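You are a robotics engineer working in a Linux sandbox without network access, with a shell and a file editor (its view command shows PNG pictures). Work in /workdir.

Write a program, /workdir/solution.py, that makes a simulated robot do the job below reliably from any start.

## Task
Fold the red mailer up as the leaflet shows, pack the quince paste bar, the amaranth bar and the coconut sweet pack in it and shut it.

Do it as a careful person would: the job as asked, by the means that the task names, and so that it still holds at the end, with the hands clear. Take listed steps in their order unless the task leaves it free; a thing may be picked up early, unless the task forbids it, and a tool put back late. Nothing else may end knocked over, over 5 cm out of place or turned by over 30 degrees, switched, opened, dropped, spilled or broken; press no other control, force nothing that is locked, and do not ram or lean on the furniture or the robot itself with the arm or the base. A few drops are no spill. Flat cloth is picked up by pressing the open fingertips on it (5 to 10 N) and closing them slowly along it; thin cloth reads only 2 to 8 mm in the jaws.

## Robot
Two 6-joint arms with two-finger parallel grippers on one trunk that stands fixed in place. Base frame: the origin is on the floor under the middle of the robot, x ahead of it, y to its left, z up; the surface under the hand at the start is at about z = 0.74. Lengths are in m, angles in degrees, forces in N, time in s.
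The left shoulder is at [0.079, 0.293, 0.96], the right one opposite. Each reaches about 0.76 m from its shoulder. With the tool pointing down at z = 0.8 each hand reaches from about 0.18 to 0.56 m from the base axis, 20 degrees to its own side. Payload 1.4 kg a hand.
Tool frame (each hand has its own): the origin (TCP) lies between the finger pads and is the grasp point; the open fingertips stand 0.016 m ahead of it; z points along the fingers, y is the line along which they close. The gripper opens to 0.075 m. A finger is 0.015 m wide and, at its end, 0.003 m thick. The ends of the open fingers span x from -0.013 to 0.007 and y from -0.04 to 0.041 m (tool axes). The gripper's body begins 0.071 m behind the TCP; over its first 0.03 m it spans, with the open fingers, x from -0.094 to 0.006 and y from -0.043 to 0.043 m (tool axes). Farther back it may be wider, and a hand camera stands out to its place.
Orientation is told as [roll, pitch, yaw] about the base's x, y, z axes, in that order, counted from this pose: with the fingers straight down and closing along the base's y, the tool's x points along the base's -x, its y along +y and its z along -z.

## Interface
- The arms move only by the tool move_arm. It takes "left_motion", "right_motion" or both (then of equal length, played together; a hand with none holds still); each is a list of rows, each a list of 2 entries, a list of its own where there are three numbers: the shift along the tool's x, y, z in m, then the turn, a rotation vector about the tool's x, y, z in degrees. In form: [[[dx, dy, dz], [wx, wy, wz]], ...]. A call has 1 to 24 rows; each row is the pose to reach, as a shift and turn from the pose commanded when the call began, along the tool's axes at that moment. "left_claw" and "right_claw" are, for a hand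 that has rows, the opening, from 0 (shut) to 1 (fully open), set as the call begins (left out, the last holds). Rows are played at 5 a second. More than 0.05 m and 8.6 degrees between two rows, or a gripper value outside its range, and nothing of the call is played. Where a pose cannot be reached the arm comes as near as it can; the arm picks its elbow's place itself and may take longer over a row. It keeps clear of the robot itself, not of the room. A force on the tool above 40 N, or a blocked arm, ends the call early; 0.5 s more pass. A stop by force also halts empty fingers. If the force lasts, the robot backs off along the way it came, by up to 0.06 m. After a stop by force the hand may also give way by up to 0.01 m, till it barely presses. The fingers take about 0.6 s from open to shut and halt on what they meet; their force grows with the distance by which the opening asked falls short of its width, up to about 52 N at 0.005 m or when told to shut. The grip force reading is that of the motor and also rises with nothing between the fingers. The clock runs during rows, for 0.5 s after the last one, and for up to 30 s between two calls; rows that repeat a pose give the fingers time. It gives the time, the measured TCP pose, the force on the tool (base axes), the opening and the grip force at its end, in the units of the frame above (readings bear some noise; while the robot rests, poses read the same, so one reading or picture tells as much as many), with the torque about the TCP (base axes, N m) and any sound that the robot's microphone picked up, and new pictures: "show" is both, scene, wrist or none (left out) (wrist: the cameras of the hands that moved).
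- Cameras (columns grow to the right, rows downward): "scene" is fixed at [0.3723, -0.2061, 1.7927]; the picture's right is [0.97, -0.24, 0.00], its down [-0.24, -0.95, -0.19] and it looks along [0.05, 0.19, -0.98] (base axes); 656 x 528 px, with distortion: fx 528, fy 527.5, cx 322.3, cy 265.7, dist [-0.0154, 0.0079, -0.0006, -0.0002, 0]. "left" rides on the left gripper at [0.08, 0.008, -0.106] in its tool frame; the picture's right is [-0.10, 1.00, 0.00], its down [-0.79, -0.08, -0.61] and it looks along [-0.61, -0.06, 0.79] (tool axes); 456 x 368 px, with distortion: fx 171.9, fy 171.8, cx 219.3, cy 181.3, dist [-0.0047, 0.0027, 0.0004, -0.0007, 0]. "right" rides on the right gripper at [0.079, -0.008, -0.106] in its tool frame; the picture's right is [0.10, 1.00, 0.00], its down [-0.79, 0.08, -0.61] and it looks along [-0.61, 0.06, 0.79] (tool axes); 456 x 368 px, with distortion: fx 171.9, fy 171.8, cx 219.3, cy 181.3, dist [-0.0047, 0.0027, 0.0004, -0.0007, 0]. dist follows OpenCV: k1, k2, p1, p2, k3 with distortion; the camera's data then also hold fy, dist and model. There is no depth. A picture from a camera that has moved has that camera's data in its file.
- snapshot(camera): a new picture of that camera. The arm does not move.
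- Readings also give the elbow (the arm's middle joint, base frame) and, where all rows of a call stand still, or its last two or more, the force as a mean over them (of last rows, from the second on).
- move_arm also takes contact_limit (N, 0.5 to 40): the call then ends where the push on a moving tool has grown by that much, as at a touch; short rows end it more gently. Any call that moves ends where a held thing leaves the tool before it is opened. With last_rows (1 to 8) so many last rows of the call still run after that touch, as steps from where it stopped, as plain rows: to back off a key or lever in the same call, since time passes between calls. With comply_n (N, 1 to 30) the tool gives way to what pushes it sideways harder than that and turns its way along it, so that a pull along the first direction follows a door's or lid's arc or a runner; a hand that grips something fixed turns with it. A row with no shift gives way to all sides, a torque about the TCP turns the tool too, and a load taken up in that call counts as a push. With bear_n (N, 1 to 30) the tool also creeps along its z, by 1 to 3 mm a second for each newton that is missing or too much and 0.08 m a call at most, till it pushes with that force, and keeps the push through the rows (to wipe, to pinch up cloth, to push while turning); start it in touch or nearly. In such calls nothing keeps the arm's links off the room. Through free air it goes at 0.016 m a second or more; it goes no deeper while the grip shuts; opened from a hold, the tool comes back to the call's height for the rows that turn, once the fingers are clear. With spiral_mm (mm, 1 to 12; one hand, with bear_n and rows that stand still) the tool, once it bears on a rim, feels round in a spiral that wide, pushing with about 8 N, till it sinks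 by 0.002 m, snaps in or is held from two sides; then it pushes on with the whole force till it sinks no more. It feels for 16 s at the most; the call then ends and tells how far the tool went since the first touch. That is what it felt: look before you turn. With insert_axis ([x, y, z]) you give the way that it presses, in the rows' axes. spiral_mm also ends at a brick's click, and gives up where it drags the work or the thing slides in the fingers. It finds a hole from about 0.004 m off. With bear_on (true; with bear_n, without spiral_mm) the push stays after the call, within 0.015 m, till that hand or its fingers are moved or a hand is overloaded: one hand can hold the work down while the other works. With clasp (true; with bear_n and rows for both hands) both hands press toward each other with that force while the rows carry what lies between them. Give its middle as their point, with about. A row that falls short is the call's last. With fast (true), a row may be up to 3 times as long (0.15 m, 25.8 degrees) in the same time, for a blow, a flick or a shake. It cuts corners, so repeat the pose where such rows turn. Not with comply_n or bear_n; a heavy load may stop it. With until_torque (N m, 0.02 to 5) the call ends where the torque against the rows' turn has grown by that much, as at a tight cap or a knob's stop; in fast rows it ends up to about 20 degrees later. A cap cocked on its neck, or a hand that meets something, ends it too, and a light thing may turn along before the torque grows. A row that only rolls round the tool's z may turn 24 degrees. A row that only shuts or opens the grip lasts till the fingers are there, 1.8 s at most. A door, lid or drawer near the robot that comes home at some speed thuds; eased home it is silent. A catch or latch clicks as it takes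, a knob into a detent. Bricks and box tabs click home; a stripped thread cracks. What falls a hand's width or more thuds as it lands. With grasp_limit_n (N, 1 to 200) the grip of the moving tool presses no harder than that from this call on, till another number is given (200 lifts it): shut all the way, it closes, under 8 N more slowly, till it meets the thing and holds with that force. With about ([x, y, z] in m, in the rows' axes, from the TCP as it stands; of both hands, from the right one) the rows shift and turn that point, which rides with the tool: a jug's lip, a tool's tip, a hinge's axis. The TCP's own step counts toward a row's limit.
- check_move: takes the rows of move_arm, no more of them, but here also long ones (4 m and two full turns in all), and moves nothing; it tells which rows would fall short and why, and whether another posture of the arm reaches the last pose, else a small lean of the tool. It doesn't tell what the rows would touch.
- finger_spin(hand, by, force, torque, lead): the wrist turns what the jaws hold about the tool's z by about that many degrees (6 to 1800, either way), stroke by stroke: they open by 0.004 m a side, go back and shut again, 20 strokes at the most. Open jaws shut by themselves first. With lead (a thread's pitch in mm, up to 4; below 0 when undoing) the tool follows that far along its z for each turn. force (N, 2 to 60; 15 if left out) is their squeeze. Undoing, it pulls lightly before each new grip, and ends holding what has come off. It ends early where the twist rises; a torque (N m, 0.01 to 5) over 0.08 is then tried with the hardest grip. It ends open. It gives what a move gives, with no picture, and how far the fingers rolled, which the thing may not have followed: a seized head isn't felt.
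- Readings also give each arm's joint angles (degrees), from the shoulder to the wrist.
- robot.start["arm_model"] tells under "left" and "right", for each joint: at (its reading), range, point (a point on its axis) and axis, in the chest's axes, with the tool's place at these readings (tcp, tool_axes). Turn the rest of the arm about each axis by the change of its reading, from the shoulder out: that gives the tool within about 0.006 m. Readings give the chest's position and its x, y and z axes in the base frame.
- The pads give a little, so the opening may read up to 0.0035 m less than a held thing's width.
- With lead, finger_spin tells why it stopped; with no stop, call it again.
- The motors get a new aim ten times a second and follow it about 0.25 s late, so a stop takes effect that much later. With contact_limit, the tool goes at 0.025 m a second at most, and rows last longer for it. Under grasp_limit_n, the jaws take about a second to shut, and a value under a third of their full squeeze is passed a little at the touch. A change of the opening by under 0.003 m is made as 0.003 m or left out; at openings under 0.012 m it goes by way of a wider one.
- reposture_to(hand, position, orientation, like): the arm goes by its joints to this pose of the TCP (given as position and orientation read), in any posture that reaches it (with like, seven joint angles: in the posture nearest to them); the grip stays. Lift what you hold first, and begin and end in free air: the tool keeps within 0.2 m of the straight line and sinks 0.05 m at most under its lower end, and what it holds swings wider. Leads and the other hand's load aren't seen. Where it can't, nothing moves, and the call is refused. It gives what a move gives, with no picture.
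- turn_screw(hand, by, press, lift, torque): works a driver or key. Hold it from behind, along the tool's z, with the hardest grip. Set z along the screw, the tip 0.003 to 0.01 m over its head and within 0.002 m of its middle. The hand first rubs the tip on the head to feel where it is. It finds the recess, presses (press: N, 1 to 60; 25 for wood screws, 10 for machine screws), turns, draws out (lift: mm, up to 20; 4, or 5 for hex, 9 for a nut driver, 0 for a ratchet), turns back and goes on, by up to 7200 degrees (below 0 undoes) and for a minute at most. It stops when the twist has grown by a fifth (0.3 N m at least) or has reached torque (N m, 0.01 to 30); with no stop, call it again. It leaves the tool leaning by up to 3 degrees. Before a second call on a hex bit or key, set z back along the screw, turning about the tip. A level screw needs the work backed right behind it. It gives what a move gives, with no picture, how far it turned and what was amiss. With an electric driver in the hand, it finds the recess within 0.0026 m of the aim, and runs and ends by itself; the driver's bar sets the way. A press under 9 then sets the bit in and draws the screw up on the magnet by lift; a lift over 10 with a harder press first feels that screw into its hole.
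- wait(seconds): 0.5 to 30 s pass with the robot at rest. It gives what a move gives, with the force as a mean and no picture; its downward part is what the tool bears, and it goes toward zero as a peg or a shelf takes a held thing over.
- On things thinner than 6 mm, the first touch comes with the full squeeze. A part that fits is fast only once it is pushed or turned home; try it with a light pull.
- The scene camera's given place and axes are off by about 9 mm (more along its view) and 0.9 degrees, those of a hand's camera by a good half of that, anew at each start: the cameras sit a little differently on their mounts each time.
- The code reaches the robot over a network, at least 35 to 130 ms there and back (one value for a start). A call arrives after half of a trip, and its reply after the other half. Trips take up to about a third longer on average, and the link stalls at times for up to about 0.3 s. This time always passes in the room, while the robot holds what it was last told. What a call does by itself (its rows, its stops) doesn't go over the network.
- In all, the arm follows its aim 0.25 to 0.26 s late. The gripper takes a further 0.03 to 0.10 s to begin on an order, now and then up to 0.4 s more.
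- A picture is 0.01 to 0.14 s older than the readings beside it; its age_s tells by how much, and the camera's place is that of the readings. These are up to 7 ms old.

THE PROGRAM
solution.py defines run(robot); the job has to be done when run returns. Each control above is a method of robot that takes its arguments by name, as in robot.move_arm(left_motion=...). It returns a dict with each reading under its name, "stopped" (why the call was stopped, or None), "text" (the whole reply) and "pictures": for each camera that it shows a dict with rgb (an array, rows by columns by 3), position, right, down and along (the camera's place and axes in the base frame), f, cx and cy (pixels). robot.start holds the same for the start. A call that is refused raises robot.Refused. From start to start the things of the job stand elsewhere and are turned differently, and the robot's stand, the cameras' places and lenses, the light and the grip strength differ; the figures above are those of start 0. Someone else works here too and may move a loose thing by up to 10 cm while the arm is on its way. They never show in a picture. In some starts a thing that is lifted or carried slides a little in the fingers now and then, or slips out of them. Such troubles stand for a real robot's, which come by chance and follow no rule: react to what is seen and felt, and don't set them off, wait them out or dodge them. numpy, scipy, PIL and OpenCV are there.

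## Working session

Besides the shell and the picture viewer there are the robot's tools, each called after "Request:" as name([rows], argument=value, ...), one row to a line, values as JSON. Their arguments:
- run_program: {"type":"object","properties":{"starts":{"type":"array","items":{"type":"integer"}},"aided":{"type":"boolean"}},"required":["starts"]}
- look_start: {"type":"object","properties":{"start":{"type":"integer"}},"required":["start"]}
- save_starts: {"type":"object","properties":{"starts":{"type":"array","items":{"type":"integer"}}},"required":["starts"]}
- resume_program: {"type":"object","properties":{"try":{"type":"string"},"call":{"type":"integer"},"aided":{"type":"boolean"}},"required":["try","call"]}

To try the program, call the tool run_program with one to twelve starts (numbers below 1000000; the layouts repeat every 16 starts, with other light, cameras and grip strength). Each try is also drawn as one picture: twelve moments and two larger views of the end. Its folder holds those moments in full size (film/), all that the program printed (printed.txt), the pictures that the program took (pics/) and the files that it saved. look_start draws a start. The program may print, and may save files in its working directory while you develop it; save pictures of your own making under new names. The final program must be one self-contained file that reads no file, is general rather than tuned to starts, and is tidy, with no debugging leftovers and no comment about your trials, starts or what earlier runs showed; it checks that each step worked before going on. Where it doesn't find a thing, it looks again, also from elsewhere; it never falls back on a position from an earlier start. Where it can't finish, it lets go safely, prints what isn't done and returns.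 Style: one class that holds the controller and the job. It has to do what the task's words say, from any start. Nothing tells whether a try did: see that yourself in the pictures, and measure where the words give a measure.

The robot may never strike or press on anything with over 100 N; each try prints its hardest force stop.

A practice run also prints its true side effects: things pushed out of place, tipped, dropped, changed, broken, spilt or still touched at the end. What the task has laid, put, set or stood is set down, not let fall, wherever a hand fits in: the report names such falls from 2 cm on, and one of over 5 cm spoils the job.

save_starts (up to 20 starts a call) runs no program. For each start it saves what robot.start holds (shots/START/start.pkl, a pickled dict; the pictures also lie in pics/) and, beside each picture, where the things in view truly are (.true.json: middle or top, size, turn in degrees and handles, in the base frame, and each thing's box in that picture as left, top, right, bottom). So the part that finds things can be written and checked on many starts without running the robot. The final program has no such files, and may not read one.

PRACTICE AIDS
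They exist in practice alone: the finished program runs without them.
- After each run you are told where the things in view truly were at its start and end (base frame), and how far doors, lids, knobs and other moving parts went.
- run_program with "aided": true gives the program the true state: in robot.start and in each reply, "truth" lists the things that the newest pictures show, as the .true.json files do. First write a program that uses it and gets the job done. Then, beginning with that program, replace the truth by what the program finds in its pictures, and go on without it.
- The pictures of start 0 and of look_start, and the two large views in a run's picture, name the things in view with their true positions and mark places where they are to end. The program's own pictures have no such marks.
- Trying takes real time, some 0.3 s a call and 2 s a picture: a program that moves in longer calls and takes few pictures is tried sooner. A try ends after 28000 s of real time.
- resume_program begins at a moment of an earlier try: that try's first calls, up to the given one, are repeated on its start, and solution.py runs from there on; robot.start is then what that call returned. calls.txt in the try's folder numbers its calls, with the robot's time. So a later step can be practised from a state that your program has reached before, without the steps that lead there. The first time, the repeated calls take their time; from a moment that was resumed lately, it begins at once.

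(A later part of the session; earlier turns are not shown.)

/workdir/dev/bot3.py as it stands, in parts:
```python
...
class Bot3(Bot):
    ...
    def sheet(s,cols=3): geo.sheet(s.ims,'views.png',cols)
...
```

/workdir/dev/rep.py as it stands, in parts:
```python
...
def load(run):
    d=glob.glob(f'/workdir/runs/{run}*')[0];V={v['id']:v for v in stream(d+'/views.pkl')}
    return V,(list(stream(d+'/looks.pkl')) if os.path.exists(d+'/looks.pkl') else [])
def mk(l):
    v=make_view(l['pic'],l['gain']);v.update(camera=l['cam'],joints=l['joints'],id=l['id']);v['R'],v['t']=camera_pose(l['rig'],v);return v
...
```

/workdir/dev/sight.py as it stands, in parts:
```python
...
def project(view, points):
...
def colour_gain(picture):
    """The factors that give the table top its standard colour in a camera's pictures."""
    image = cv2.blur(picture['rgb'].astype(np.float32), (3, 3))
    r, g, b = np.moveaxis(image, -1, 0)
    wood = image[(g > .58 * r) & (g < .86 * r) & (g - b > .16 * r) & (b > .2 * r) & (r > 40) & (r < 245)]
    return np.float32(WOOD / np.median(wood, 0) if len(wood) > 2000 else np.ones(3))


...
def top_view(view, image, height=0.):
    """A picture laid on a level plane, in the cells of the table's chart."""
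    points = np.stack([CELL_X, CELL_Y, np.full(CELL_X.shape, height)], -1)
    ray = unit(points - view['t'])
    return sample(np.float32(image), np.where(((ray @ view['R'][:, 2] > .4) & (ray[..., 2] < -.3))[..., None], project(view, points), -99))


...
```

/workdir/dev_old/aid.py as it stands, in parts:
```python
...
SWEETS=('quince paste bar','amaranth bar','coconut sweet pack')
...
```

```bash
cd /workdir && sed -n 270,520p dev/job.py; cat dev/aid.py dev/build.py dev/rep.py
```

```text
            return at(46 + .82 * back, opening / 2, opening, 88 + .57 * back, other, 55)
        self.reach({other: holder(110, 48), hand: at(175, -26)}, {h: 48 for h in HANDS})
        self.both({other: [holder(0, 48)], hand: [at(118, -26)]})
        self.go(other, holder(0, 0), claw=0, hold=3);self.show(other,'hold')
        self.go(hand, *[at(*p) for p in ((118, 20), (116, 43), (107, 49), (96, 46), (84, 38), (71, 27), (59, 15))], step=20);self.show(hand,'swept')
        self.go(hand, at(60, 6, 9), claw=0, hold=3);self.show(hand,'flat')
        self.go(hand, at(60, 36, 75), at(70, 62, 75), at(175, 62, 75), claw=75, grasp_limit_n=200)
        self.go(other, holder(0, 48), holder(0, 48), holder(110, 48), claw=48)

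    def settle(self, hand, pose, within=2., most=28.):
        """Brings a loaded hand to a pose in the box's frame, aiming beyond it by as much as the hand gives."""
        for _ in range(3):
            miss = pose[0] - self.local(*self.where(hand))[0]
            if np.linalg.norm(miss) < within:
                break
            beyond = self.local(*self.aim(hand))[0] + miss - pose[0]
            self.go(hand, (pose[0] + unit(beyond) * min(most, np.linalg.norm(beyond)), pose[1]), step=8)

    def outside(self, panel, u, v, lid, tuck, off=4.5):
        """A point just off the outer face of the lid or its tuck flap; `lid` counts from upright."""
        R, t = panel_frames(dict(self.bend, lid=lid + 90 - self.bend['back'], tuck=tuck), (np.eye(3), np.zeros(3)))[panel]
        return R @ [u, v, -off] + t

    def lower_lid(self, hand):
        s, lean, rest = SIDE[hand], self.bend['back'] + self.bend['lid'] - 90, self.bend['tuck']

        def at(lid, tuck, above=0):
            return self.outside('tuck', s * 10, 250, lid, tuck) + above * UP, self.inward(hand, 38)
        self.reach({hand: (at(lean, rest, 50)[0] + (s * 130, 0, 0), at(0, 0)[1])}, {hand: 0})
        self.go(hand, at(lean, rest, 50), at(lean, rest, 4));self.show(hand,'on')
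        for a in (15, 40, 55, 68):
            self.go(hand, *[at(b, rest + 10, -6) for b in (a - 10, a)], step=15);self.show(hand,str(a))
        self.dwell(1)
        self.go(hand, at(50, rest), at(30, rest, 5), at(30, rest, 40), step=20)

    def shut(self, hand, other):
        s, lean, rest = SIDE[hand], self.bend['back'] + self.bend['lid'] - 90, self.bend['tuck']
        stop, slant = rot('x', -20) @ self.inward(other, 35), tool(90 - 90 * s, 36, 90 + 12 * s)

        def on_tuck(lid, tuck, give=(0, 0), v=267):
            return finger(self.outside('tuck', s * 5, v, lid, tuck, 1.5) + (0, *give), slant, [0, -1, 0], 40)
        self.reach({other: ([-s * 170, 85, 80], stop), hand: (on_tuck(lean, rest, (0, 30))[0] + (s * 140, 0, 0), slant)}, {hand: 40, other: 0})
        self.go(hand, on_tuck(lean, rest, (0, 30)), on_tuck(lean, rest), on_tuck(54, rest + 8, (0, -2)), step=20);self.show(hand,'down')
        self.go(other, ([-s * 12, 80, 40], stop), ([-s * 10, 66, 6], stop), ([-s * 12, 66, -9], stop), step=25);self.show(other,'stop')
        self.go(hand, on_tuck(54, 70, (2, 2)), on_tuck(54, 90, (6, 5)), step=10);self.show(hand,'90')
        self.go(hand, on_tuck(55, 110, (10, 8)), step=10);self.show(hand,'110')
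        self.settle(hand, on_tuck(55, 110));self.show(hand,'settled');self.show(other)
        give = (self.local(*self.aim(hand))[0] - on_tuck(55, 110)[0])[1:]
        self.go(hand, on_tuck(62, 110, give - (0, 3)), on_tuck(69, 108, give - (0, 6)), step=8, hold=1);self.show(hand,'in')
        self.go(hand, on_tuck(67, 108, (-20, 12)), on_tuck(67, 108, (-40, 60)), step=25);self.show(hand,'off')
        self.go(other, ([-s * 12, 74, 10], stop), ([-s * 20, 90, 45], stop), ([-s * 170, 90, 90], stop), step=40)

    def press_home(self, hand):
        def at(lid, above):
            return self.outside('lid', 0, 215, lid, 0) + above * UP, self.inward(hand, 18)
        self.reach({hand: at(66, 45)}, {hand: 0})
        self.go(hand, at(68, 2), at(80, -2), at(91, -5), step=15, hold=2);self.show(hand,'home')
        self.dwell(2)
        self.go(hand, at(91, 60))

    def fold_tuck(self, hand):
        s, lean = SIDE[hand], self.bend['back'] + self.bend['lid'] - 90

        def at(tuck, back=0, press=0):
            R = rot('x', lean + tuck) @ self.inward(hand, 68)
            return self.on('tuck', s * 52, 250, tuck=tuck) - back * R[:, 2] - press * UP, R
        now = self.bend['tuck']
        self.reach({hand: at(now, 90)}, {hand: 40})
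        self.go(hand, at(now))
        self.go(hand, at(now), claw=0, hold=3);self.show(hand,'pinch')
        fold = [at(a, 0, 14) for a in np.arange(now, 108, 7.5)]
        fold = [pose for pose in fold if self.joints(hand, self.world(*pose))[1] > 3]
        self.go(hand, *fold, hold=8, turn=8);self.show(hand,'top')
        self.go(hand, at(75, 0, 8), at(52));self.show(hand,'back')
        self.go(hand, at(52), at(52), at(52, 90), claw=26)

    def best_grip(self, name, leans=(35,), rolls=(0,), skews=(0, 14, -14)):
        """The hand and the pose that take a sweet across its width most squarely, or None if none is within reach."""
        x, y, yaw = self.sweets[name]
        hand, grips = HANDS[int(y < 0)], []
        for skew, end, lean, roll in itertools.product(skews, (0, 180), leans, rolls):
            camera = yaw + skew + end
            p, R = np.array([x, y, 7 + .55 * abs(roll)]), spin(roll * heading(camera)) @ tool(camera, lean, camera + 180)
            room = min(self.joints(hand, (p + z * UP, R))[1] for z in (0, 40))
            if room > 3 and min(trunk_gap(p + z * UP, R) for z in (0, 40, 75)) > 15:
                grips.append((abs(skew) + abs(lean - 35) / 3 + 4 * abs(roll) - min(room, 25) / 4, hand, p, R))
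        return min(grips, key=lambda grip: grip[0])[1:] if grips else None

    def take(self, name, **ways):
        """Goes for a sweet, looks again from above it and grips it. Gives the grip, or None if the sweet has to be sought anew."""
        hand, p, R = self.best_grip(name, **ways)
        self.swing({hand: (p + 75 * UP, R)}, {hand: 75}, hold=2)
        found = self.spot([self.view(hand)], name, near=p) and self.best_grip(name, **ways);self.compare(name)
        if found and found[0] == hand and np.linalg.norm(found[1] - p) < 25 and np.linalg.norm(unspin(found[2] @ R.T)) < 30:
            _, p, R = found
            self.move({hand: [(p + 32 * UP, R)]})
            if self.move({hand: [(p, R)]}, step=8, hold=1, contact_limit=12):
                self.grip(hand, 0, limit=5, hold=6);self.show(hand,'gripped')
                if self.holding(hand):
                    return found
            self.grip(hand, 75)
            self.shift(hand, 75 * UP)
        return None

    def holding(self, hand):
        return 36 < self.opening(hand) < 52

    def free_spot(self, name):
        """A bare place for a sweet beside the work, or None."""
        x, y, own = CELL_X, CELL_Y, self.sweets[name]
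        free = cv2.blur(np.float32(self.bare | (np.hypot(x - own[0], y - own[1]) < 60)), (29, 25)) > .93
        free &= (x > max(self.edge + 75, 320)) & (x < 520) & (y * np.sign(own[1]) > 375) & (np.abs(y) < 560)
        for other in self.sweets.values():
            if other is not None and other is not own:
                free &= np.hypot((x - other[0]) / 125, (y - other[1]) / 100) > 1
        cost = np.where(free, np.hypot(x - 420, 2 * np.abs(y) - 760), np.inf)
        return np.array([x.flat[cost.argmin()], y.flat[cost.argmin()], 0]) if free.any() else None

    def set_aside(self, name):
        """Puts a sweet where it is out of the way and easy to take."""
        ways = dict(leans=(35, 20, 0, 42, -20), rolls=(0, 8, -8), skews=(0, 14, -14, 28, -28))
        spot = self.free_spot(name)
        grip = spot is not None and self.best_grip(name, **ways) and self.take(name, **ways)
        if grip:
            hand, p, R = grip
            q, Rq = spot + p * UP, rot('z', 90 - math.degrees(math.atan2(R[1, 1], R[0, 1]))) @ R
            if self.move({hand: [(p + 36 * UP, R), (q + 36 * UP, Rq)]}, step=40) and self.holding(hand):
                self.move({hand: [(q, Rq)]}, step=15, hold=2)
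            self.grip(hand, 75);self.show(hand,'set')
            self.shift(hand, 75 * UP)

    def clear_room(self, names, margin=350):
        """Sets those sweets aside that are in the way or hard to take, one after another."""
        for _ in range(len(names) + 3):
            views = self.peer_aside()
            self.bare = chart_bare(views)
            for name in names:
                self.spot(views, name) or self.seek(name);self.compare(name)
            awkward = [name for name in names if (abs(self.sweets[name][1]) < margin or not self.best_grip(name))
                       and self.free_spot(name) is not None]
            if not awkward:
                return
            for name in {self.sweets[name][1] > 0: name for name in awkward}.values():
                self.set_aside(name)

    def pack(self, name):
        if self.sweets[name] is None or not self.best_grip(name):
            self.clear_room([name], 200)
        grip = self.best_grip(name) and self.take(name)
        if not grip:
            return
        (hand, p, R), u, self.sweets[name] = grip, SLOTS[name], None
        R_in = rot('y', -u / 5) @ tool(270, 35, 90)

        def above(height):
            return self.world(np.array([u, 4, 13.]) + height * rot('y', -u / 5) @ UP, R_in)
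        beside = self.world(np.array([SIDE[hand] * 260, -10, 45.]), R_in)
        outside = self.world(np.array([SIDE[hand] * 190, -5, 93.]), R_in)
        if self.move({hand: [(p + 36 * UP, R), beside, outside, above(80)]}, step=40, hold=1) and self.holding(hand):
            self.move({hand: [above(0)]}, step=20, hold=2);self.show(hand,'down')
            self.grip(hand, self.opening(hand) + 8)
            self.move({hand: [above(80), outside]}, step=40)

    def withdraw(self):
        """Lets go and lifts the hands clear, the one that holds the box steady last."""
        for hand in sorted(HANDS, key=self.opening, reverse=True):
            self.grip(hand, self.opening(hand) + 30 * (self.opening(hand) > 1))
            p, R = self.aim(hand)
            if p[2] < 200:
                self.move({hand: [(p - 25 * R[:, 2], R), (p - 25 * R[:, 2] + 80 * UP, R)]})

    def achieve(self, what, done, step, expected, tries=3):
        """Takes a step and looks at the outcome, till that is as it should be."""
        for _ in range(tries):
            if done():
                return
            try:
                step()
            except self.troubles as trouble:
                print(f'While trying to {what}: {trouble}.')
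                self.withdraw()
            self.look(**expected)
        if not done():
            raise RuntimeError(f'could not {what}')

    def bent(self, least, *creases):
        return lambda: all(self.bend[name] > least for name in creases)

    def prepare(self):
        self.edge = find_edge(self.calibrate())
        self.station = max(388., self.edge + 70)
        self.clear_room(SWEETS)
        self.lay_out()
        self.calibrate()
        self.rest(())

    def make_walls(self):
        fore, aft = HANDS[::-1] if abs(figures(self.box)[2]) < 90 else HANDS
        self.achieve('start the flaps', self.bent(7, 'front', 'tuck'), lambda: self.start_flaps(fore, aft), {'front': 10, 'tuck': 10}, 10)
        self.achieve('raise the back wall', self.bent(82, 'back'), lambda: self.raise_back(fore, aft),
                     {'back': 92, 'lid': -12, 'left back ear': -44, 'right back ear': -44})
        self.achieve('raise the front wall', self.bent(68, 'front'), lambda: self.raise_front(fore, aft), {'front': 78})

    def square(self):
        self.achieve('set the box straight', self.squared, self.carry, {})

    def make_ears(self):
        for hand in HANDS[::-1]:
            ears = f'{hand} front ear', f'{hand} back ear'
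            self.square()
            self.achieve(f'fold the {hand} ears in', self.bent(60, *ears), lambda: self.fold_ears(hand, OTHER[hand]), dict.fromkeys(ears, 76))

    def make_sides(self):
        for hand in HANDS[::-1]:
            self.square()
            self.clicks = 0
            self.achieve(f'lock the {hand} side', lambda: f'{hand} inner' in self.locked, lambda: self.fold_side(hand),
                         {f'{hand} outer': 48, f'{hand} top': 45, f'{hand} inner': 35})

    def fill(self):
        for name in SWEETS:
            self.achieve(f'pack the {name}', lambda: self.boxed(name), lambda: self.pack(name), {}, 5);print(self.boxed(name) and np.round(self.boxed(name)),self.inside())

    def make_lid(self):
        for hand in HANDS[::-1]:
            self.square()
            self.achieve(f'fold the {hand} wing', self.bent(78, f'{hand} wing'), lambda: self.fold_wing(hand, OTHER[hand]), {f'{hand} wing': 88})
        self.achieve('fold the tuck flap', self.bent(36, 'tuck'), lambda: self.fold_tuck('right'), {'tuck': 44})

    def close(self):
        self.station, self.facing = max(374., self.edge + 60), -78.
        self.square()
        self.achieve('lower the lid', self.bent(25, 'lid'), lambda: self.lower_lid('right'), {'lid': 38})
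        self.achieve('tuck the flap in', self.bent(64, 'lid'), lambda: self.shut('right', 'left'), {'lid': 76, 'tuck': 100})
        self.achieve('press the lid home', self.bent(86, 'lid'), lambda: self.press_home('right'), {'lid': 91, 'tuck': 89})

    def work(self):
        stages = {'lay the things out': self.prepare, 'raise the walls': self.make_walls, 'fold the ears in': self.make_ears,
                  'lock the sides': self.make_sides, 'pack the sweets': self.fill, 'fold the wings and the tuck flap': self.make_lid,
                  'shut the lid': self.close}
        for name in list(stages):
            try:
                stages[name]()
            except self.troubles as trouble:
                print(f'Stopped: {trouble}. Not done: {"; ".join(stages)}.')
                with contextlib.suppress(*self.troubles):
                    self.withdraw()
                    self.rest(())
                return
            del stages[name]
        print('The mailer is folded, packed and shut.')
"""dev helper: logging against the truth, checkpoints"""
from job import *
import geo,pickle,os,glob,time
from bot2 import SHORT
from bot3 import PIV
np.set_printoptions(precision=1,suppress=True,linewidth=200)
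LONGN={'F':'front','B':'back','L':'lid','T':'tuck'}
for h in HANDS:
    for k,n in (('fe','front ear'),('be','back ear'),('o','outer'),('t','top'),('i','inner'),('w','wing')): LONGN[h[0]+k]=h+' '+n
SHORTN={v:k for k,v in LONGN.items()}
def longA(A): return {LONGN[k]:a for k,a in A.items()}
def draw(view,frames,sc=2,reach=3):
    im=cv2.resize(np.clip(view['image']*1.3,0,255).astype(np.uint8)[...,::-1],None,fx=sc,fy=sc,interpolation=cv2.INTER_CUBIC)
    P,panel,n,off,sky=match_edges(view,frames,reach)
    for a,o,k in zip(project(view,P),off,sky): cv2.circle(im,tuple(np.clip((a+.5)*sc-.5,-9e3,9e3).round().astype(int)),1,((0,255,0) if k else (255,255,0)) if abs(o)<1.5 else (255,0,255),-1)
    return im
def stream(fn):
    with open(fn,'rb') as f:
        while f.peek(1): yield pickle.load(f)
KEEP=('offset','stand','rig','rig_weight','touches','gains','box','bend','edge','station','bare','sweets','sent','truth','gauge','facing','locked','packed')
class Dev(Job):
    facing=-90.;truth=None;locked=set();views=();gauge=np.zeros(3);loud=();keys=None;cheat=False;frames=None
    def __init__(s,robot):
        s.n=int(os.getcwd().split('start')[-1]);s.base=0
        if robot.start['t']>0:
            s.robot=robot;s.troubles=(RuntimeError,robot.Refused);s.clicks=0;s.note(robot.start);now=np.r_[s.state['left_position'],s.state['right_position']];best=(9e9,)
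            for fn in sorted(glob.glob(f'/workdir/runs/*start{s.n}/ckpt.pkl')):
                for t,x,c,d in stream(fn):
                    e=np.abs(x-now).max()*1000+abs(s.state['t']-t)
                    if e<=best[0]: best=(e,c,d)
            new=s.truth;vars(s).update(best[2]);s.truth.update(new);s.calls=s.moved=best[1];print('resumed',round(best[0],1),best[1])
        else: Job.__init__(s,robot)
    def mark(s,tag):
        with open('ckpt.pkl','ab') as f: pickle.dump((s.state['t'],np.r_[s.state['left_position'],s.state['right_position']],s.moved,{k:getattr(s,k) for k in KEEP if hasattr(s,k)}),f)
        print(f"== {tag} @{s.moved} t={s.state['t']:.0f}")
    def note(s,r):
        if s.truth is None: s.truth={};s.calls=-1;s.ims=[];s.now={};s.pend=[]
        s.calls+=1
        new={t['name'].replace('red mailer ',''):t for t in r.get('truth') or []};s.truth.update(new)
        s.now=new if 'left_position' in r else {**s.now,**new}
        if 'left_position' in r: s.moved=s.calls
        for l in r['text'].split('\n'):
            if not l.startswith(('left_','right_','chest','t:','taken','left joints','right joints','stops so','pictures')) and l.strip() and 'rows ran' not in l: print('   >#',s.calls,l[:130])
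        for c,p in (r.get('pictures') or {}).items(): s.raw=p
        return super().note(r)
    def play(s,rows,*a,**k):
        want={h:qs[-1] for h,qs in rows.items()};ok=super().play(rows,*a,**k)
        import traceback;st=[f for f in traceback.extract_stack() if f.filename.endswith(('job.py','eyes.py'))]
        l=f"  {s.calls} {st[-1].name if st else ''}:{st[-1].lineno if st else ''} "+' '.join(f"{h[0]} e{(s.box[0].T@(s.reading(h)[0]-forward(h,q)[0])).round().astype(int)} dq{(inverse(h,*s.reading(h))[0]-q).round(1)} F{(s.box[0].T@s.force(h)).round().astype(int)}" for h,q in want.items())
        with open('moves.txt','a') as f: f.write(l+'\n')
        if 'moves' in (() if s.loud is True else s.loud): print(l)
        return ok
    def resync(s):
        o=dict(s.sent);super().resync()
        for h in HANDS:
            if o[h] is not s.sent[h]: open('moves.txt','a').write(f"resync {h} {(s.sent[h][0]-o[h][0]).round(1)}\n")
    def view(s,camera):
        v=super().view(camera)
        with open('views.pkl','ab') as f: pickle.dump(dict(id=s.calls,cam=camera,pic=s.raw,joints=v['joints'],gain=s.gains[camera],rig=s.rig,A=longA(s.A()),box=s.true_box(),sweets={n:s.truth.get(n) for n in SWEETS}),f)
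        v['id']=s.calls;return v
    def A(s): return {k:0. for k in SHORT.values()}|{SHORT[n]:t['now'] for n,t in s.truth.items() if n in SHORT}
    def true_box(s):
        A=s.A();T=geo.frames(A);X=[];Y=[]
        for n,t in s.now.items():
            if SHORT.get(n) in PIV:
                k=SHORT[n];R,tt=T[geo.PAN[k][0]];X.append(R@[*PIV[k],1.5]+tt);Y.append(t['pivot'])
            elif n=='red mailer': X.append([0,0,1.5]);Y.append(t['centre'])
        if len(X)<4: return s.box
        X=np.array(X);Y=np.array(Y)*1000-[0,0,739.7]
        U,_,V=np.linalg.svd((Y-Y.mean(0)).T@(X-X.mean(0)));R=U@np.diag([1,1,np.linalg.det(U@V)])@V
        return R,Y.mean(0)-R@X.mean(0)
    def adjust(s,views=()):
        t0=time.process_time();ok=super().adjust(views);d=np.array(figures(s.box))-figures(s.true_box());d[2]=wrap(d[2])
        if ok: s.gauge=d
        print('adjust',ok,len(s.dbg[0]),'/',len(views),'worst',np.sort(s.dbg[0])[-2:],'touch',s.dbg[1],'gauge',d,'%.0fs'%(time.process_time()-t0));return ok
    def box_error(s):
        d=np.array(figures(s.box))-figures(s.true_box())-s.gauge;d[2]=wrap(d[2]);return d
    def compare(s,what):
        if not s.truth: return
        if what=='flat': print('flat',np.array(figures(s.box)).round(),'err',s.box_error().round());return
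        t=s.truth.get(what);e=s.sweets.get(what)
        if t is None or e is None: print(what[:3],e,'truth',t and t['centre']);return
        d=np.array(e)-[*(np.array(t['centre'][:2])*1000),t['yaw']+90]-s.gauge;d[2]=wrap(2*d[2])/2
        if np.abs(d).max()>5 or 'sweets' in s.loud: print(what[:3],np.round(e),'err',d.round())
    def judge(s,views,expected):
        with open('looks.pkl','ab') as f: pickle.dump(dict(ids=[v['id'] for v in views],bend=s.bend,box=s.box,expected=expected,gauge=s.gauge,locked=set(s.locked)),f)
        t0=time.process_time();ok=super().judge(views,expected);fit=s.fit
        if not s.truth: print('look',' '.join(f"{SHORTN[k]}={s.bend[k]:.0f}" for k in expected),np.array(figures(s.box)).round());return ok
        A=longA(s.A());d=s.box_error()
        print('look',' '.join(f"{SHORTN[k]}={a:.0f}"+(f"({s.bend[k]:.0f})" if abs(s.bend[k]-a)>2.5 else '') for k,a in A.items() if k in expected or abs(s.bend[k]-a)>6),
              np.array(figures(s.true_box())).round(),'err',d.round(),'%.2f %.0fs'%(fit['found'][:,1].mean(),time.process_time()-t0))
        if s.cheat and (np.abs(d).max()>5 or any(abs(s.bend[k]-a)>12 for k,a in A.items() if k not in s.locked)): print('CHEAT');s.bend=A;s.box=placed(*(figures(s.true_box())+s.gauge));ok=True
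        return ok
    def achieve(s,what,done,*a,**k):
        if not done(): s.mark(what)
        return super().achieve(what,done,*a,**k)
    def steps(s,first='prepare',last='close'):
        L=['prepare','make_walls','make_ears','make_sides','fill','make_lid','close']
        try:
            for n in L[L.index(first):L.index(last)+1]: getattr(s,n)()
        except RuntimeError as e: print('FAILED',e)
        s.mark('end')
    def angles(s,keys=None):
        o=' '.join(f"{k}={a:.0f}" for k,a in sorted(s.A().items()) if (k in keys if keys else abs(a)>0.9))
        R,t=s.true_box();t,R=s.local(t+[*s.gauge[:2],0],rot('z',s.gauge[2])@R);w=unspin(R)
        return o+f" |{t[0]:.0f},{t[1]:.0f},{t[2]:.0f} r{w[0]:.0f},{w[1]:.0f},{w[2]:.0f}"
    def show(s,h,tag=''):
        p,R=s.local(*s.where(h));a=s.local(*s.aim(h))[0];F=s.box[0].T@s.force(h)
        l=f"#{s.calls} {tag} {h[0]}({p[0]:.0f},{p[1]:.0f},{p[2]:.0f}) e({p[0]-a[0]:.0f},{p[1]-a[1]:.0f},{p[2]-a[2]:.0f}) F({F[0]:.0f},{F[1]:.0f},{F[2]:.0f}) o{s.opening(h):.0f} {s.angles(s.keys)}"
        with open('show.txt','a') as f: f.write(l+'\n')
        if s.loud is True or tag in s.loud: print(l)
        if s.frames is not None: s.frame(txt=tag,**s.frames)
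    def frame(s,txt='',**k):
        hs=[(h,*s.local(*s.where(h)),s.opening(h)) for h in HANDS];t,R=s.local(*s.true_box()[::-1])
        s.ims.append(geo.view(s.A(),hs,box=(R,t),txt=txt,**k));geo.sheet(s.ims,'views.png',4)
    def inside(s):
        o=''
        if not s.truth: return o
        for n in SWEETS:
            t=s.truth[n];R,tt=s.true_box();p=R.T@(np.array(t['centre'])*1000-TABLE*UP-tt);o+=f"{n[:3]} {p[0]:.0f},{p[1]:.0f},{p[2]:.0f} y{wrap(2*(t['yaw']-figures((R,tt))[2]))/2:.0f} t{t['tilt']} | "
        return o

def quiet(robot,first=None,last='close',**k):
    import contextlib,collections,traceback,sys
    with open('log.txt','w',buffering=1) as f,contextlib.redirect_stdout(f):
        try:
            b=Dev(robot);vars(b).update(k)
            if first: b.steps(first,last)
            else: b.work();b.mark('end')
        except Exception: traceback.print_exc(file=f)
    L=open('log.txt').read().split('\n');C=collections.Counter(l[3:].split(' @')[0] for l in L if l.startswith('=='))
    print('retries',{k:n for k,n in C.items() if n>1})
    for l in L:
        if l.startswith(('While','Stopped','FAILED','The mailer','Traceback','   >#')) and 'click' not in l or 'Error' in l: print(l[:125])
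    if b.truth: print(b.angles(('L','T','lw','rw','li','ri')),b.inside())
"""makes the one-file, one-class program from the dev modules"""
import re,sys,ast
def src(n): return open(f'/workdir/dev/{n}.py').read()
def clean(s):
    out=[]
    for l in s.split('\n'):
        if re.match(r'\s*(self\.(show|compare)\(|self\.fit=best)',l) or re.match(r'from (core|sight|control|eyes) import',l): continue
        l=re.sub(r';(self\.(show|compare|dbg|fits)|print\().*$','',l)
        out.append(l)
    return '\n'.join(out)
head,body=[],[]
for n in ('core','sight','control','eyes','job'):
    s=clean(src(n));m=re.search(r'^class \w+(\(\w+\))?:\n',s,re.M)
    head.append(s[:m.start()] if m else s)
    if m: body.append(s[m.end():].rstrip('\n'))
text='\n\n\n'.join(h.strip('\n') for h in head if h.strip())
imports=re.findall(r'^(?:import|from) .*$',text,re.M);text=re.sub(r'^(?:import|from) .*\n','',text,flags=re.M)
std=[i for i in imports if i.split()[1] in('contextlib','itertools','math','re')]
text=('"""Folds a mailer from its flat blank, packs three sweets in it and shuts it.\n\nLengths are in mm and angles in degrees. Heights count from the table top. A hand\'s pose is the place of its\nfingertips\' middle and the tool\'s axes.\n"""\n'
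 +'\n'.join(std)+'\n\n'+'\n'.join(sorted((i for i in imports if i not in std),key=lambda i:(i[0]=='f',i)))+'\n\n'+text.strip('\n')
 +'\n\n\nclass MailerPacker:\n    """Steers both arms, keeps track of the mailer and the sweets, and does the job."""\n\n'+'\n\n'.join(body)+'\n\n\ndef run(robot):\n    MailerPacker(robot).work()\n')
text=re.sub(r'\n{4,}','\n\n\n',text)
ast.parse(text)
for k,l in enumerate(text.split('\n'),1):
    if ';' in re.sub(r'""".*|\'.*\'|".*"','',l) and not l.strip().endswith('"""') or len(l)>150: print('check',k,l[:170])
open(sys.argv[1] if len(sys.argv)>1 else '/workdir/solution.py','w').write(text);print(text.count('\n'),'lines')
"""offline replay of looks"""
from aid import *
import sys
def load(run):
    d=glob.glob(f'/workdir/runs/{run}*')[0];V={v['id']:v for v in stream(d+'/views.pkl')}
    return V,(list(stream(d+'/looks.pkl')) if os.path.exists(d+'/looks.pkl') else [])
def mk(l):
    v=make_view(l['pic'],l['gain']);v.update(camera=l['cam'],joints=l['joints'],id=l['id']);v['R'],v['t']=camera_pose(l['rig'],v);return v
class R_(Job):
    def __init__(s): pass
def replay(V,L,pic=None):
    b=R_();b.bend=dict(L['bend']);b.box=L['box'];b.locked=L.get('locked',set());
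    if 'locked' not in L:
        for h in HANDS:
            if b.bend[h+' inner']>90: b.locked|={f'{h} {n}' for n in ('outer','top','inner','front ear','back ear')}|{'front','back'}
    views=[mk(V[i]) for i in L['ids']];b.views=views;b.judge(views,L['expected']);fit=b.fit;T=V[L['ids'][-1]]
    d=np.array(figures(b.box))-figures(T['box'])-L['gauge'];d[2]=wrap(d[2])
    o=f"{L['ids'][0]} "+' '.join(f"{SHORTN[k]}={a:.0f}"+(f"({b.bend[k]:.0f})" if abs(b.bend[k]-a)>2.5 else '') for k,a in T['A'].items() if k in L['expected'] or abs(b.bend[k]-a)>5)+f" err{d.round(1)} {fit['found'][:,1].mean():.2f} {[int(f['score']-fit['score']) for f in b.fits]}"
    if 'ri' in [SHORTN[k] for k in b.locked] and T['A']['lid']<0: o+=' '+str([b.boxed(n) and np.round(b.boxed(n)).astype(int).tolist() for n in SWEETS])
    if pic is not None:
        for v in views:
            im=draw(v,panel_frames(b.bend,b.box),3);c=project(v,np.vstack(outlines(b.bend,b.box)));c=(np.median(c,0)*3).astype(int)
            im=np.pad(im,((300,300),(320,320),(0,0)));x,y=np.clip(c,0,np.array(im.shape[1::-1])-(640,600));pic.append(im[y+40:y+560,x:x+640])
    return o,b,fit,T
if __name__=='__main__':
    for run in sys.argv[1].split(','):
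        V,LL=load(run);pic=[] if len(sys.argv)>2 else None
        for L in LL:
            if pic is None or L['ids'][0] in eval(sys.argv[2]): print(replay(V,L,pic)[0])
        if pic: geo.sheet(pic,'/tmp/v.png',3)
```

```bash
cd /workdir && ls runs | tail -30; ls shots | head -50; ls shots/0 shots/0/* | head; cat dev/lookstat.py; du -sh runs
```

```text
053_start12
054_start12
055_start12
056_start12
057_start12
058_start12
059_start12
060_start12
061_start12
062_start12
063_start12
064_start12
065_start12
066_start12
067_start12
068_start0
069_start0
070_start0
071_start10
071_start2
071_start7
072_start2
073_start2
074_start4
074_start5
074_start6
074_start8
075_start5
076_start5
077_start5
0
1
10
11
12
13
14
15
2
3
4
5
6
7
8
9
shots/0/start.pkl

shots/0:
pics
start.pkl

shots/0/pics:
000_left.json
000_left.png
000_left.true.json
from rep import *
import collections
S=collections.defaultdict(list);D=[]
for run in sys.argv[1].split(','):
    V,LL=load(run);prev=None
    for L in LL:
        if run=='069' and L['ids'][0] in (281,306): continue
        o,b,fit,T=replay(V,L);d=np.array(figures(b.box))-figures(T['box'])-L['gauge'];d[2]=wrap(d[2]);D.append(d)
        for k,a in T['A'].items():
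            if abs(a)>3 and k not in b.locked:
                st='flat' if T['A']['back']<50 else 'open' if T['A']['lid']<20 else 'low' if T['A']['lid']<60 else 'shut'
                S[st,k.replace('left ','').replace('right ','')].append(b.bend[k]-a)
for k in sorted(S): o=np.array(S[k]);print(*k,len(o),np.percentile(o,[0,10,50,90,100]).round(0).astype(int).tolist(),end=' | ')
D=np.array(D);print('\nbox',D.mean(0),D.std(0),np.abs(D).max(0))
1.7G	runs
```

```bash
cd /workdir/dev && python - <<'E'
from rep import *
V,LL=load('074_start4')
v=V[251]
print(v['sweets'], v['gain'])
print(sorted(V)[-30:])
E
```

```text
{'quince paste bar': {'name': 'quince paste bar', 'centre': [0.394, -0.042, 0.753], 'size': [0.044, 0.085, 0.02], 'yaw': 87.0, 'tilt': 0, 'foot_top_z': [0.743, 0.763]}, 'amaranth bar': {'name': 'amaranth bar', 'centre': [0.409, 0.06, 0.752], 'size': [0.044, 0.085, 0.018], 'yaw': -91.0, 'tilt': 0, 'foot_top_z': [0.743, 0.761]}, 'coconut sweet pack': {'name': 'coconut sweet pack', 'centre': [0.404, -0.378, 0.749], 'size': [0.044, 0.085, 0.018], 'yaw': 88.0, 'tilt': 0, 'foot_top_z': [0.74, 0.758]}} [1.  0.9 0.8]
[254, 255, 257, 258, 259, 261, 263, 264, 265, 267, 268, 269, 271, 273, 274, 275, 277, 278, 279, 281, 283, 284, 285, 287, 288, 289, 291, 293, 294, 295]
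```

```bash
cd /workdir/dev && cat > swdata.py <<'E'
"""collects views with sweets for offline checks"""
from rep import *
RUNS='069,071_start10,071_start2,071_start7,074_start4,074_start5,074_start6,074_start8'.split(',')
def corners(t,gauge):
    c=np.array(t['centre'])*1000-[0,0,740]+[*gauge[:2],0];h=t['size'][2]*1000
    return np.array([(x,y,z) for x in(-42.5,42.5) for y in(-22,22) for z in(-h/2,h/2)])@rot('z',t['yaw']+90+gauge[2]).T+c
if __name__=='__main__':
    name=SWEETS[int(sys.argv[1])];ims=[]
    for run in RUNS:
        V,LL=load(run);g=LL[0]['gauge'];got=[]
        for i,l in V.items():
            t=l['sweets'][name]
            if t is None or not l['rig'].any(): continue
            v=mk(l);C=corners(t,g);px=project(v,C);H,W=v['vote'].shape
            if ((C-v['t'])@v['R'][:,2]).min()<20 or px.min()<0 or px[:,0].max()>W or px[:,1].max()>H: continue
            got.append((np.ptp(px,axis=0).max(),i,v,px,t['centre'][2]>.7505))
        for cam in CAMERAS:
            G=sorted([x for x in got if x[2]['camera']==cam and not x[4]],key=lambda x:-x[0])
            for s,i,v,px,_ in G[:1]+G[len(G)//2:][:1]*(cam!='scene'):
                c=px.mean(0);r=s*.75;M=np.array([[160/2/r,0,80-c[0]*80/r],[0,80/r,80-c[1]*80/r]])
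                im=cv2.warpAffine(np.clip(v['image'],0,255).astype(np.uint8)[...,::-1].copy(),M,(160,160),flags=cv2.INTER_CUBIC)
                cv2.putText(im,f"{run[-2:]} {cam[0]}{i}",(2,12),0,.4,(255,255,255),1);ims.append(im)
    geo.sheet(ims,'/tmp/v.png',8)
E
python swdata.py 2
```

```text
(no output)
```

View /tmp/v.png

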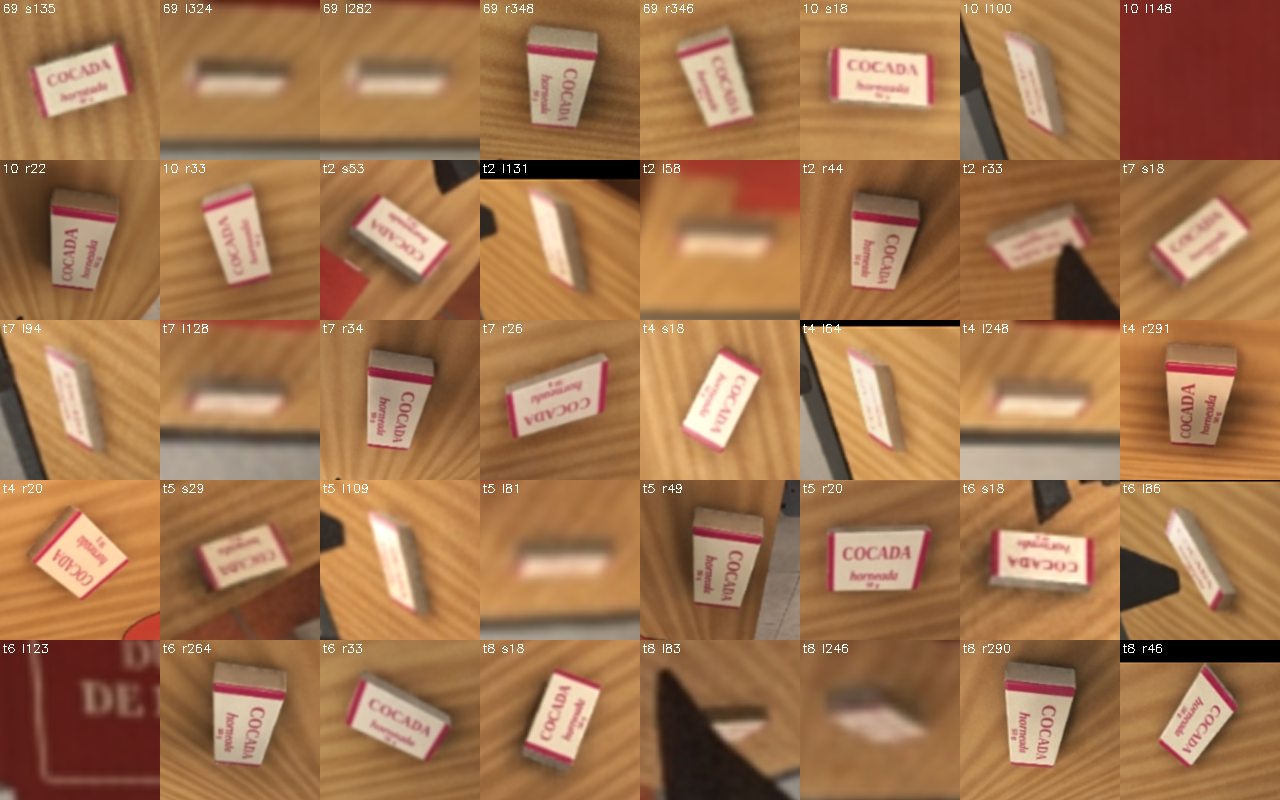

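```bash
cd /workdir/dev && python - <<'E'
from swdata import *
np.set_printoptions(precision=2,suppress=True,linewidth=200)
for run in RUNS:
    V,LL=load(run)
    for cam in CAMERAS:
        L=[l for l in V.values() if l['cam']==cam]
        G=np.array([colour_gain(l['pic']) for l in L]);g0=L[0]['gain']
        c=G[:,1:]/G[:,:1]
        print(run,cam[0],'start',g0[0].round(2),g0[1:]/g0[0],'| r',np.percentile(G[:,0],[5,50,95]),'g',np.percentile(c[:,0],[0,5,50,95,100]),'b',np.percentile(c[:,1],[0,5,50,95,100]))
E
python - <<'E'
import cv2,numpy as np
ims=[cv2.imread(f'/workdir/shots/4/pics/000_{c}.png') for c in ('left','right')]
cv2.imwrite('/tmp/v.png',np.hstack(ims))
E
```

```text
069 s start 1.15 [1.01 1.  ] | r [1.11 1.13 1.16] g [0.99 0.99 1.   1.   1.  ] b [0.99 0.99 0.99 0.99 0.99]
069 l start 0.95 [0.99 0.97] | r [0.97 1.06 1.12] g [0.97 0.97 1.05 1.06 1.06] b [0.91 0.92 1.04 1.05 1.06]
069 r start 1.03 [1.   0.96] | r [0.9  0.97 1.05] g [0.96 0.96 0.98 0.99 0.99] b [0.94 0.94 0.99 1.   1.  ]
071_start10 s start 1.04 [0.94 0.85] | r [0.98 1.04 1.06] g [0.93 0.94 0.94 0.94 0.94] b [0.85 0.85 0.85 0.85 0.86]
071_start10 l start 0.9 [0.92 0.83] | r [0.85 0.97 1.06] g [0.9  0.9  0.95 0.97 0.98] b [0.79 0.81 0.87 0.88 0.89]
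071_start10 r start 0.92 [0.95 0.88] | r [0.82 0.91 1.01] g [0.92 0.92 0.95 0.96 0.98] b [0.87 0.87 0.9  0.93 0.94]
071_start2 s start 1.19 [1.03 1.1 ] | r [1.14 1.15 1.17] g [1.04 1.04 1.04 1.04 1.04] b [1.1  1.1  1.11 1.11 1.11]
071_start2 l start 1.08 [0.95 0.87] | r [1.   1.12 1.19] g [0.97 0.97 1.01 1.03 1.03] b [0.92 0.93 1.02 1.03 1.06]
071_start2 r start 1.17 [0.94 0.92] | r [1.06 1.15 1.28] g [0.92 0.92 0.98 1.   1.01] b [0.76 0.85 0.94 1.06 1.07]
071_start7 s start 1.11 [0.97 0.91] | r [1.1  1.11 1.12] g [0.96 0.97 0.97 0.97 0.97] b [0.91 0.91 0.91 0.92 0.92]
071_start7 l start 1.07 [0.99 0.98] | r [0.98 1.08 1.21] g [0.97 0.98 1.02 1.03 1.05] b [0.93 0.94 1.   1.02 1.03]
071_start7 r start 1.08 [0.99 1.  ] | r [0.96 1.08 1.16] g [0.89 0.94 1.01 1.03 1.04] b [0.89 0.93 1.02 1.06 1.06]
074_start4 s start 1.28 [0.98 0.96] | r [1.21 1.23 1.27] g [0.97 0.97 0.98 0.99 0.99] b [0.96 0.96 0.97 0.98 0.98]
074_start4 l start 0.98 [0.96 0.91] | r [0.89 0.97 1.04] g [0.94 0.95 0.99 1.01 1.01] b [0.89 0.9  0.97 1.01 1.02]
074_start4 r start 1.05 [0.86 0.73] | r [0.8  0.88 1.06] g [0.85 0.87 0.94 0.95 0.97] b [0.68 0.74 0.87 0.89 0.9 ]
074_start5 s start 1.09 [0.96 0.9 ] | r [1.08 1.08 1.09] g [0.96 0.96 0.96 0.97 0.97] b [0.89 0.91 0.91 0.92 0.92]
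074_start5 l start 1.39 [0.98 0.96] | r [1.28 1.43 1.62] g [0.98 0.98 1.05 1.1  1.11] b [0.94 0.94 1.05 1.07 1.08]
074_start5 r start 1.07 [1.01 1.06] | r [1.01 1.11 1.25] g [0.98 1.   1.01 1.03 1.04] b [0.92 0.95 1.   1.06 1.09]
074_start6 s start 1.43 [1.01 1.06] | r [1.36 1.38 1.4 ] g [1.01 1.01 1.02 1.02 1.02] b [1.05 1.06 1.06 1.07 1.07]
074_start6 l start 0.99 [0.98 0.95] | r [0.92 1.05 1.13] g [0.96 0.96 0.99 1.   1.04] b [0.92 0.92 0.97 0.99 1.  ]
074_start6 r start 1.17 [0.98 1.01] | r [1.03 1.17 1.26] g [0.93 0.93 0.98 0.99 1.  ] b [0.88 0.93 0.98 1.   1.01]
074_start8 s start 1.24 [1.01 1.  ] | r [1.18 1.23 1.24] g [1.01 1.02 1.02 1.02 1.02] b [1.01 1.01 1.02 1.02 1.03]
074_start8 l start 1.16 [0.98 0.97] | r [1.16 1.36 1.56] g [0.95 0.96 1.02 1.05 1.05] b [0.91 0.93 1.   1.02 1.02]
074_start8 r start 1.03 [0.98 0.95] | r [0.93 1.08 1.36] g [0.96 0.96 0.99 1.   1.01] b [0.93 0.93 0.96 0.99 1.01]
```

View /tmp/v.png

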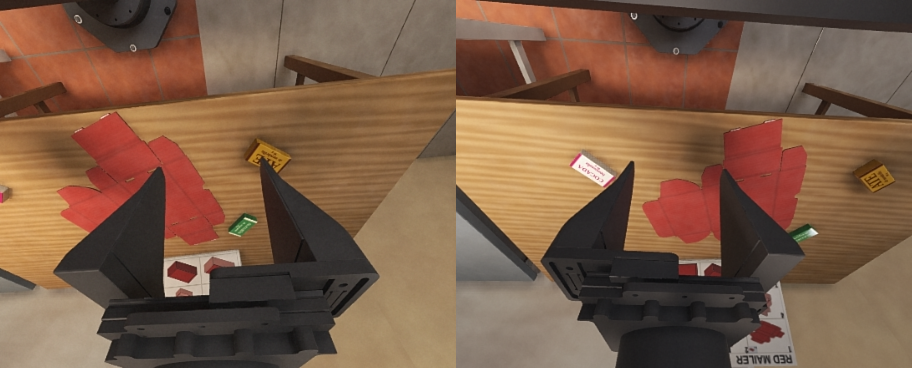

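```bash
cd /workdir/dev && python - <<'E'
from swdata import *
np.set_printoptions(precision=2,suppress=True,linewidth=200)
def cg(v):
    rgb=top_view(v,v['image'])[(CELL_X>350)&(CELL_X<640)&(np.abs(CELL_Y)<520)]
    r,g,b=rgb.T
    w=rgb[(g > .58 * r) & (g < .86 * r) & (g - b > .16 * r) & (b > .2 * r) & (r > 40) & (r < 245)]
    return len(w),WOOD/np.median(w,0)
for run in RUNS:
    V,LL=load(run)
    for cam in CAMERAS:
        L=[l for l in V.values() if l['cam']==cam]
        X=[cg(mk(dict(l,gain=np.ones(3,np.float32)))) for l in L];G=np.array([x[1] for x in X]);g0=L[0]['gain']
        c=G[:,1:]/G[:,:1]
        print(run,cam[0],min(x[0] for x in X),'start',g0[0].round(2),g0[1:]/g0[0],'| r',np.percentile(G[:,0],[0,50,100]),'g',np.percentile(c[:,0],[0,50,100]),'b',np.percentile(c[:,1],[0,5,50,95,100]))
E
```

```text
069 s 13451 start 1.15 [1.01 1.  ] | r [1.1  1.12 1.17] g [0.98 0.99 1.  ] b [0.97 0.97 0.98 0.99 1.  ]
069 l 3772 start 0.95 [0.99 0.97] | r [0.82 0.96 1.09] g [0.96 0.99 1.  ] b [0.96 0.97 1.   1.03 1.03]
069 r 4409 start 1.03 [1.   0.96] | r [0.89 0.99 1.08] g [0.98 0.99 1.  ] b [0.96 0.97 1.   1.01 1.02]
071_start10 s 10087 start 1.04 [0.94 0.85] | r [0.89 0.95 0.97] g [0.92 0.94 0.94] b [0.85 0.85 0.86 0.87 0.87]
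071_start10 l 1917 start 0.9 [0.92 0.83] | r [0.77 0.93 1.08] g [0.87 0.93 0.96] b [0.74 0.84 0.86 0.88 0.9 ]
071_start10 r 3497 start 0.92 [0.95 0.88] | r [0.8  0.93 1.02] g [0.93 0.95 0.98] b [0.87 0.87 0.89 0.92 0.93]
071_start2 s 9571 start 1.19 [1.03 1.1 ] | r [1.08 1.09 1.13] g [1.04 1.04 1.05] b [1.09 1.09 1.11 1.11 1.11]
071_start2 l 332 start 1.08 [0.95 0.87] | r [0.87 0.98 1.2 ] g [0.97 1.   1.02] b [0.97 0.99 1.   1.05 1.06]
071_start2 r 2778 start 1.17 [0.94 0.92] | r [1.   1.14 1.39] g [0.96 1.01 1.04] b [0.97 1.01 1.04 1.09 1.09]
071_start7 s 12418 start 1.11 [0.97 0.91] | r [1.05 1.08 1.11] g [0.98 0.99 0.99] b [0.96 0.96 0.96 0.97 0.97]
071_start7 l 2089 start 1.07 [0.99 0.98] | r [0.83 0.99 1.25] g [0.97 1.   1.01] b [0.96 0.97 0.99 1.03 1.04]
071_start7 r 2176 start 1.08 [0.99 1.  ] | r [0.93 1.06 1.43] g [0.99 1.02 1.05] b [1.   1.02 1.04 1.09 1.09]
074_start4 s 8402 start 1.28 [0.98 0.96] | r [1.   1.11 1.13] g [0.95 0.99 0.99] b [0.95 0.95 0.98 0.99 0.99]
074_start4 l 2570 start 0.98 [0.96 0.91] | r [0.73 0.87 1.03] g [0.93 0.96 0.99] b [0.91 0.92 0.95 0.98 1.  ]
074_start4 r 2434 start 1.05 [0.86 0.73] | r [0.77 0.87 1.26] g [0.92 0.94 0.98] b [0.87 0.87 0.9  0.91 0.92]
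074_start5 s 9194 start 1.09 [0.96 0.9 ] | r [1.09 1.11 1.21] g [0.98 0.99 0.99] b [0.95 0.96 0.97 0.98 0.98]
074_start5 l 3469 start 1.39 [0.98 0.96] | r [1.13 1.26 1.46] g [0.98 1.02 1.04] b [0.98 1.   1.04 1.08 1.1 ]
074_start5 r 3164 start 1.07 [1.01 1.06] | r [0.97 1.08 1.36] g [1.02 1.04 1.06] b [1.04 1.05 1.08 1.1  1.11]
074_start6 s 9591 start 1.43 [1.01 1.06] | r [1.26 1.32 1.33] g [1.02 1.03 1.03] b [1.07 1.08 1.08 1.09 1.09]
074_start6 l 1359 start 0.99 [0.98 0.95] | r [0.84 0.96 1.07] g [0.94 0.98 1.  ] b [0.92 0.94 0.97 1.01 1.02]
074_start6 r 1223 start 1.17 [0.98 1.01] | r [1.01 1.16 1.4 ] g [0.97 0.99 1.01] b [0.98 0.98 1.01 1.03 1.05]
074_start8 s 10684 start 1.24 [1.01 1.  ] | r [1.13 1.18 1.21] g [1.01 1.02 1.02] b [1.01 1.01 1.03 1.03 1.03]
074_start8 l 1420 start 1.16 [0.98 0.97] | r [1.07 1.26 1.54] g [0.98 1.02 1.04] b [0.95 0.98 1.02 1.05 1.08]
074_start8 r 1203 start 1.03 [0.98 0.95] | r [0.91 1.03 1.18] g [0.97 0.98 1.01] b [0.92 0.92 0.96 0.98 0.99]
```

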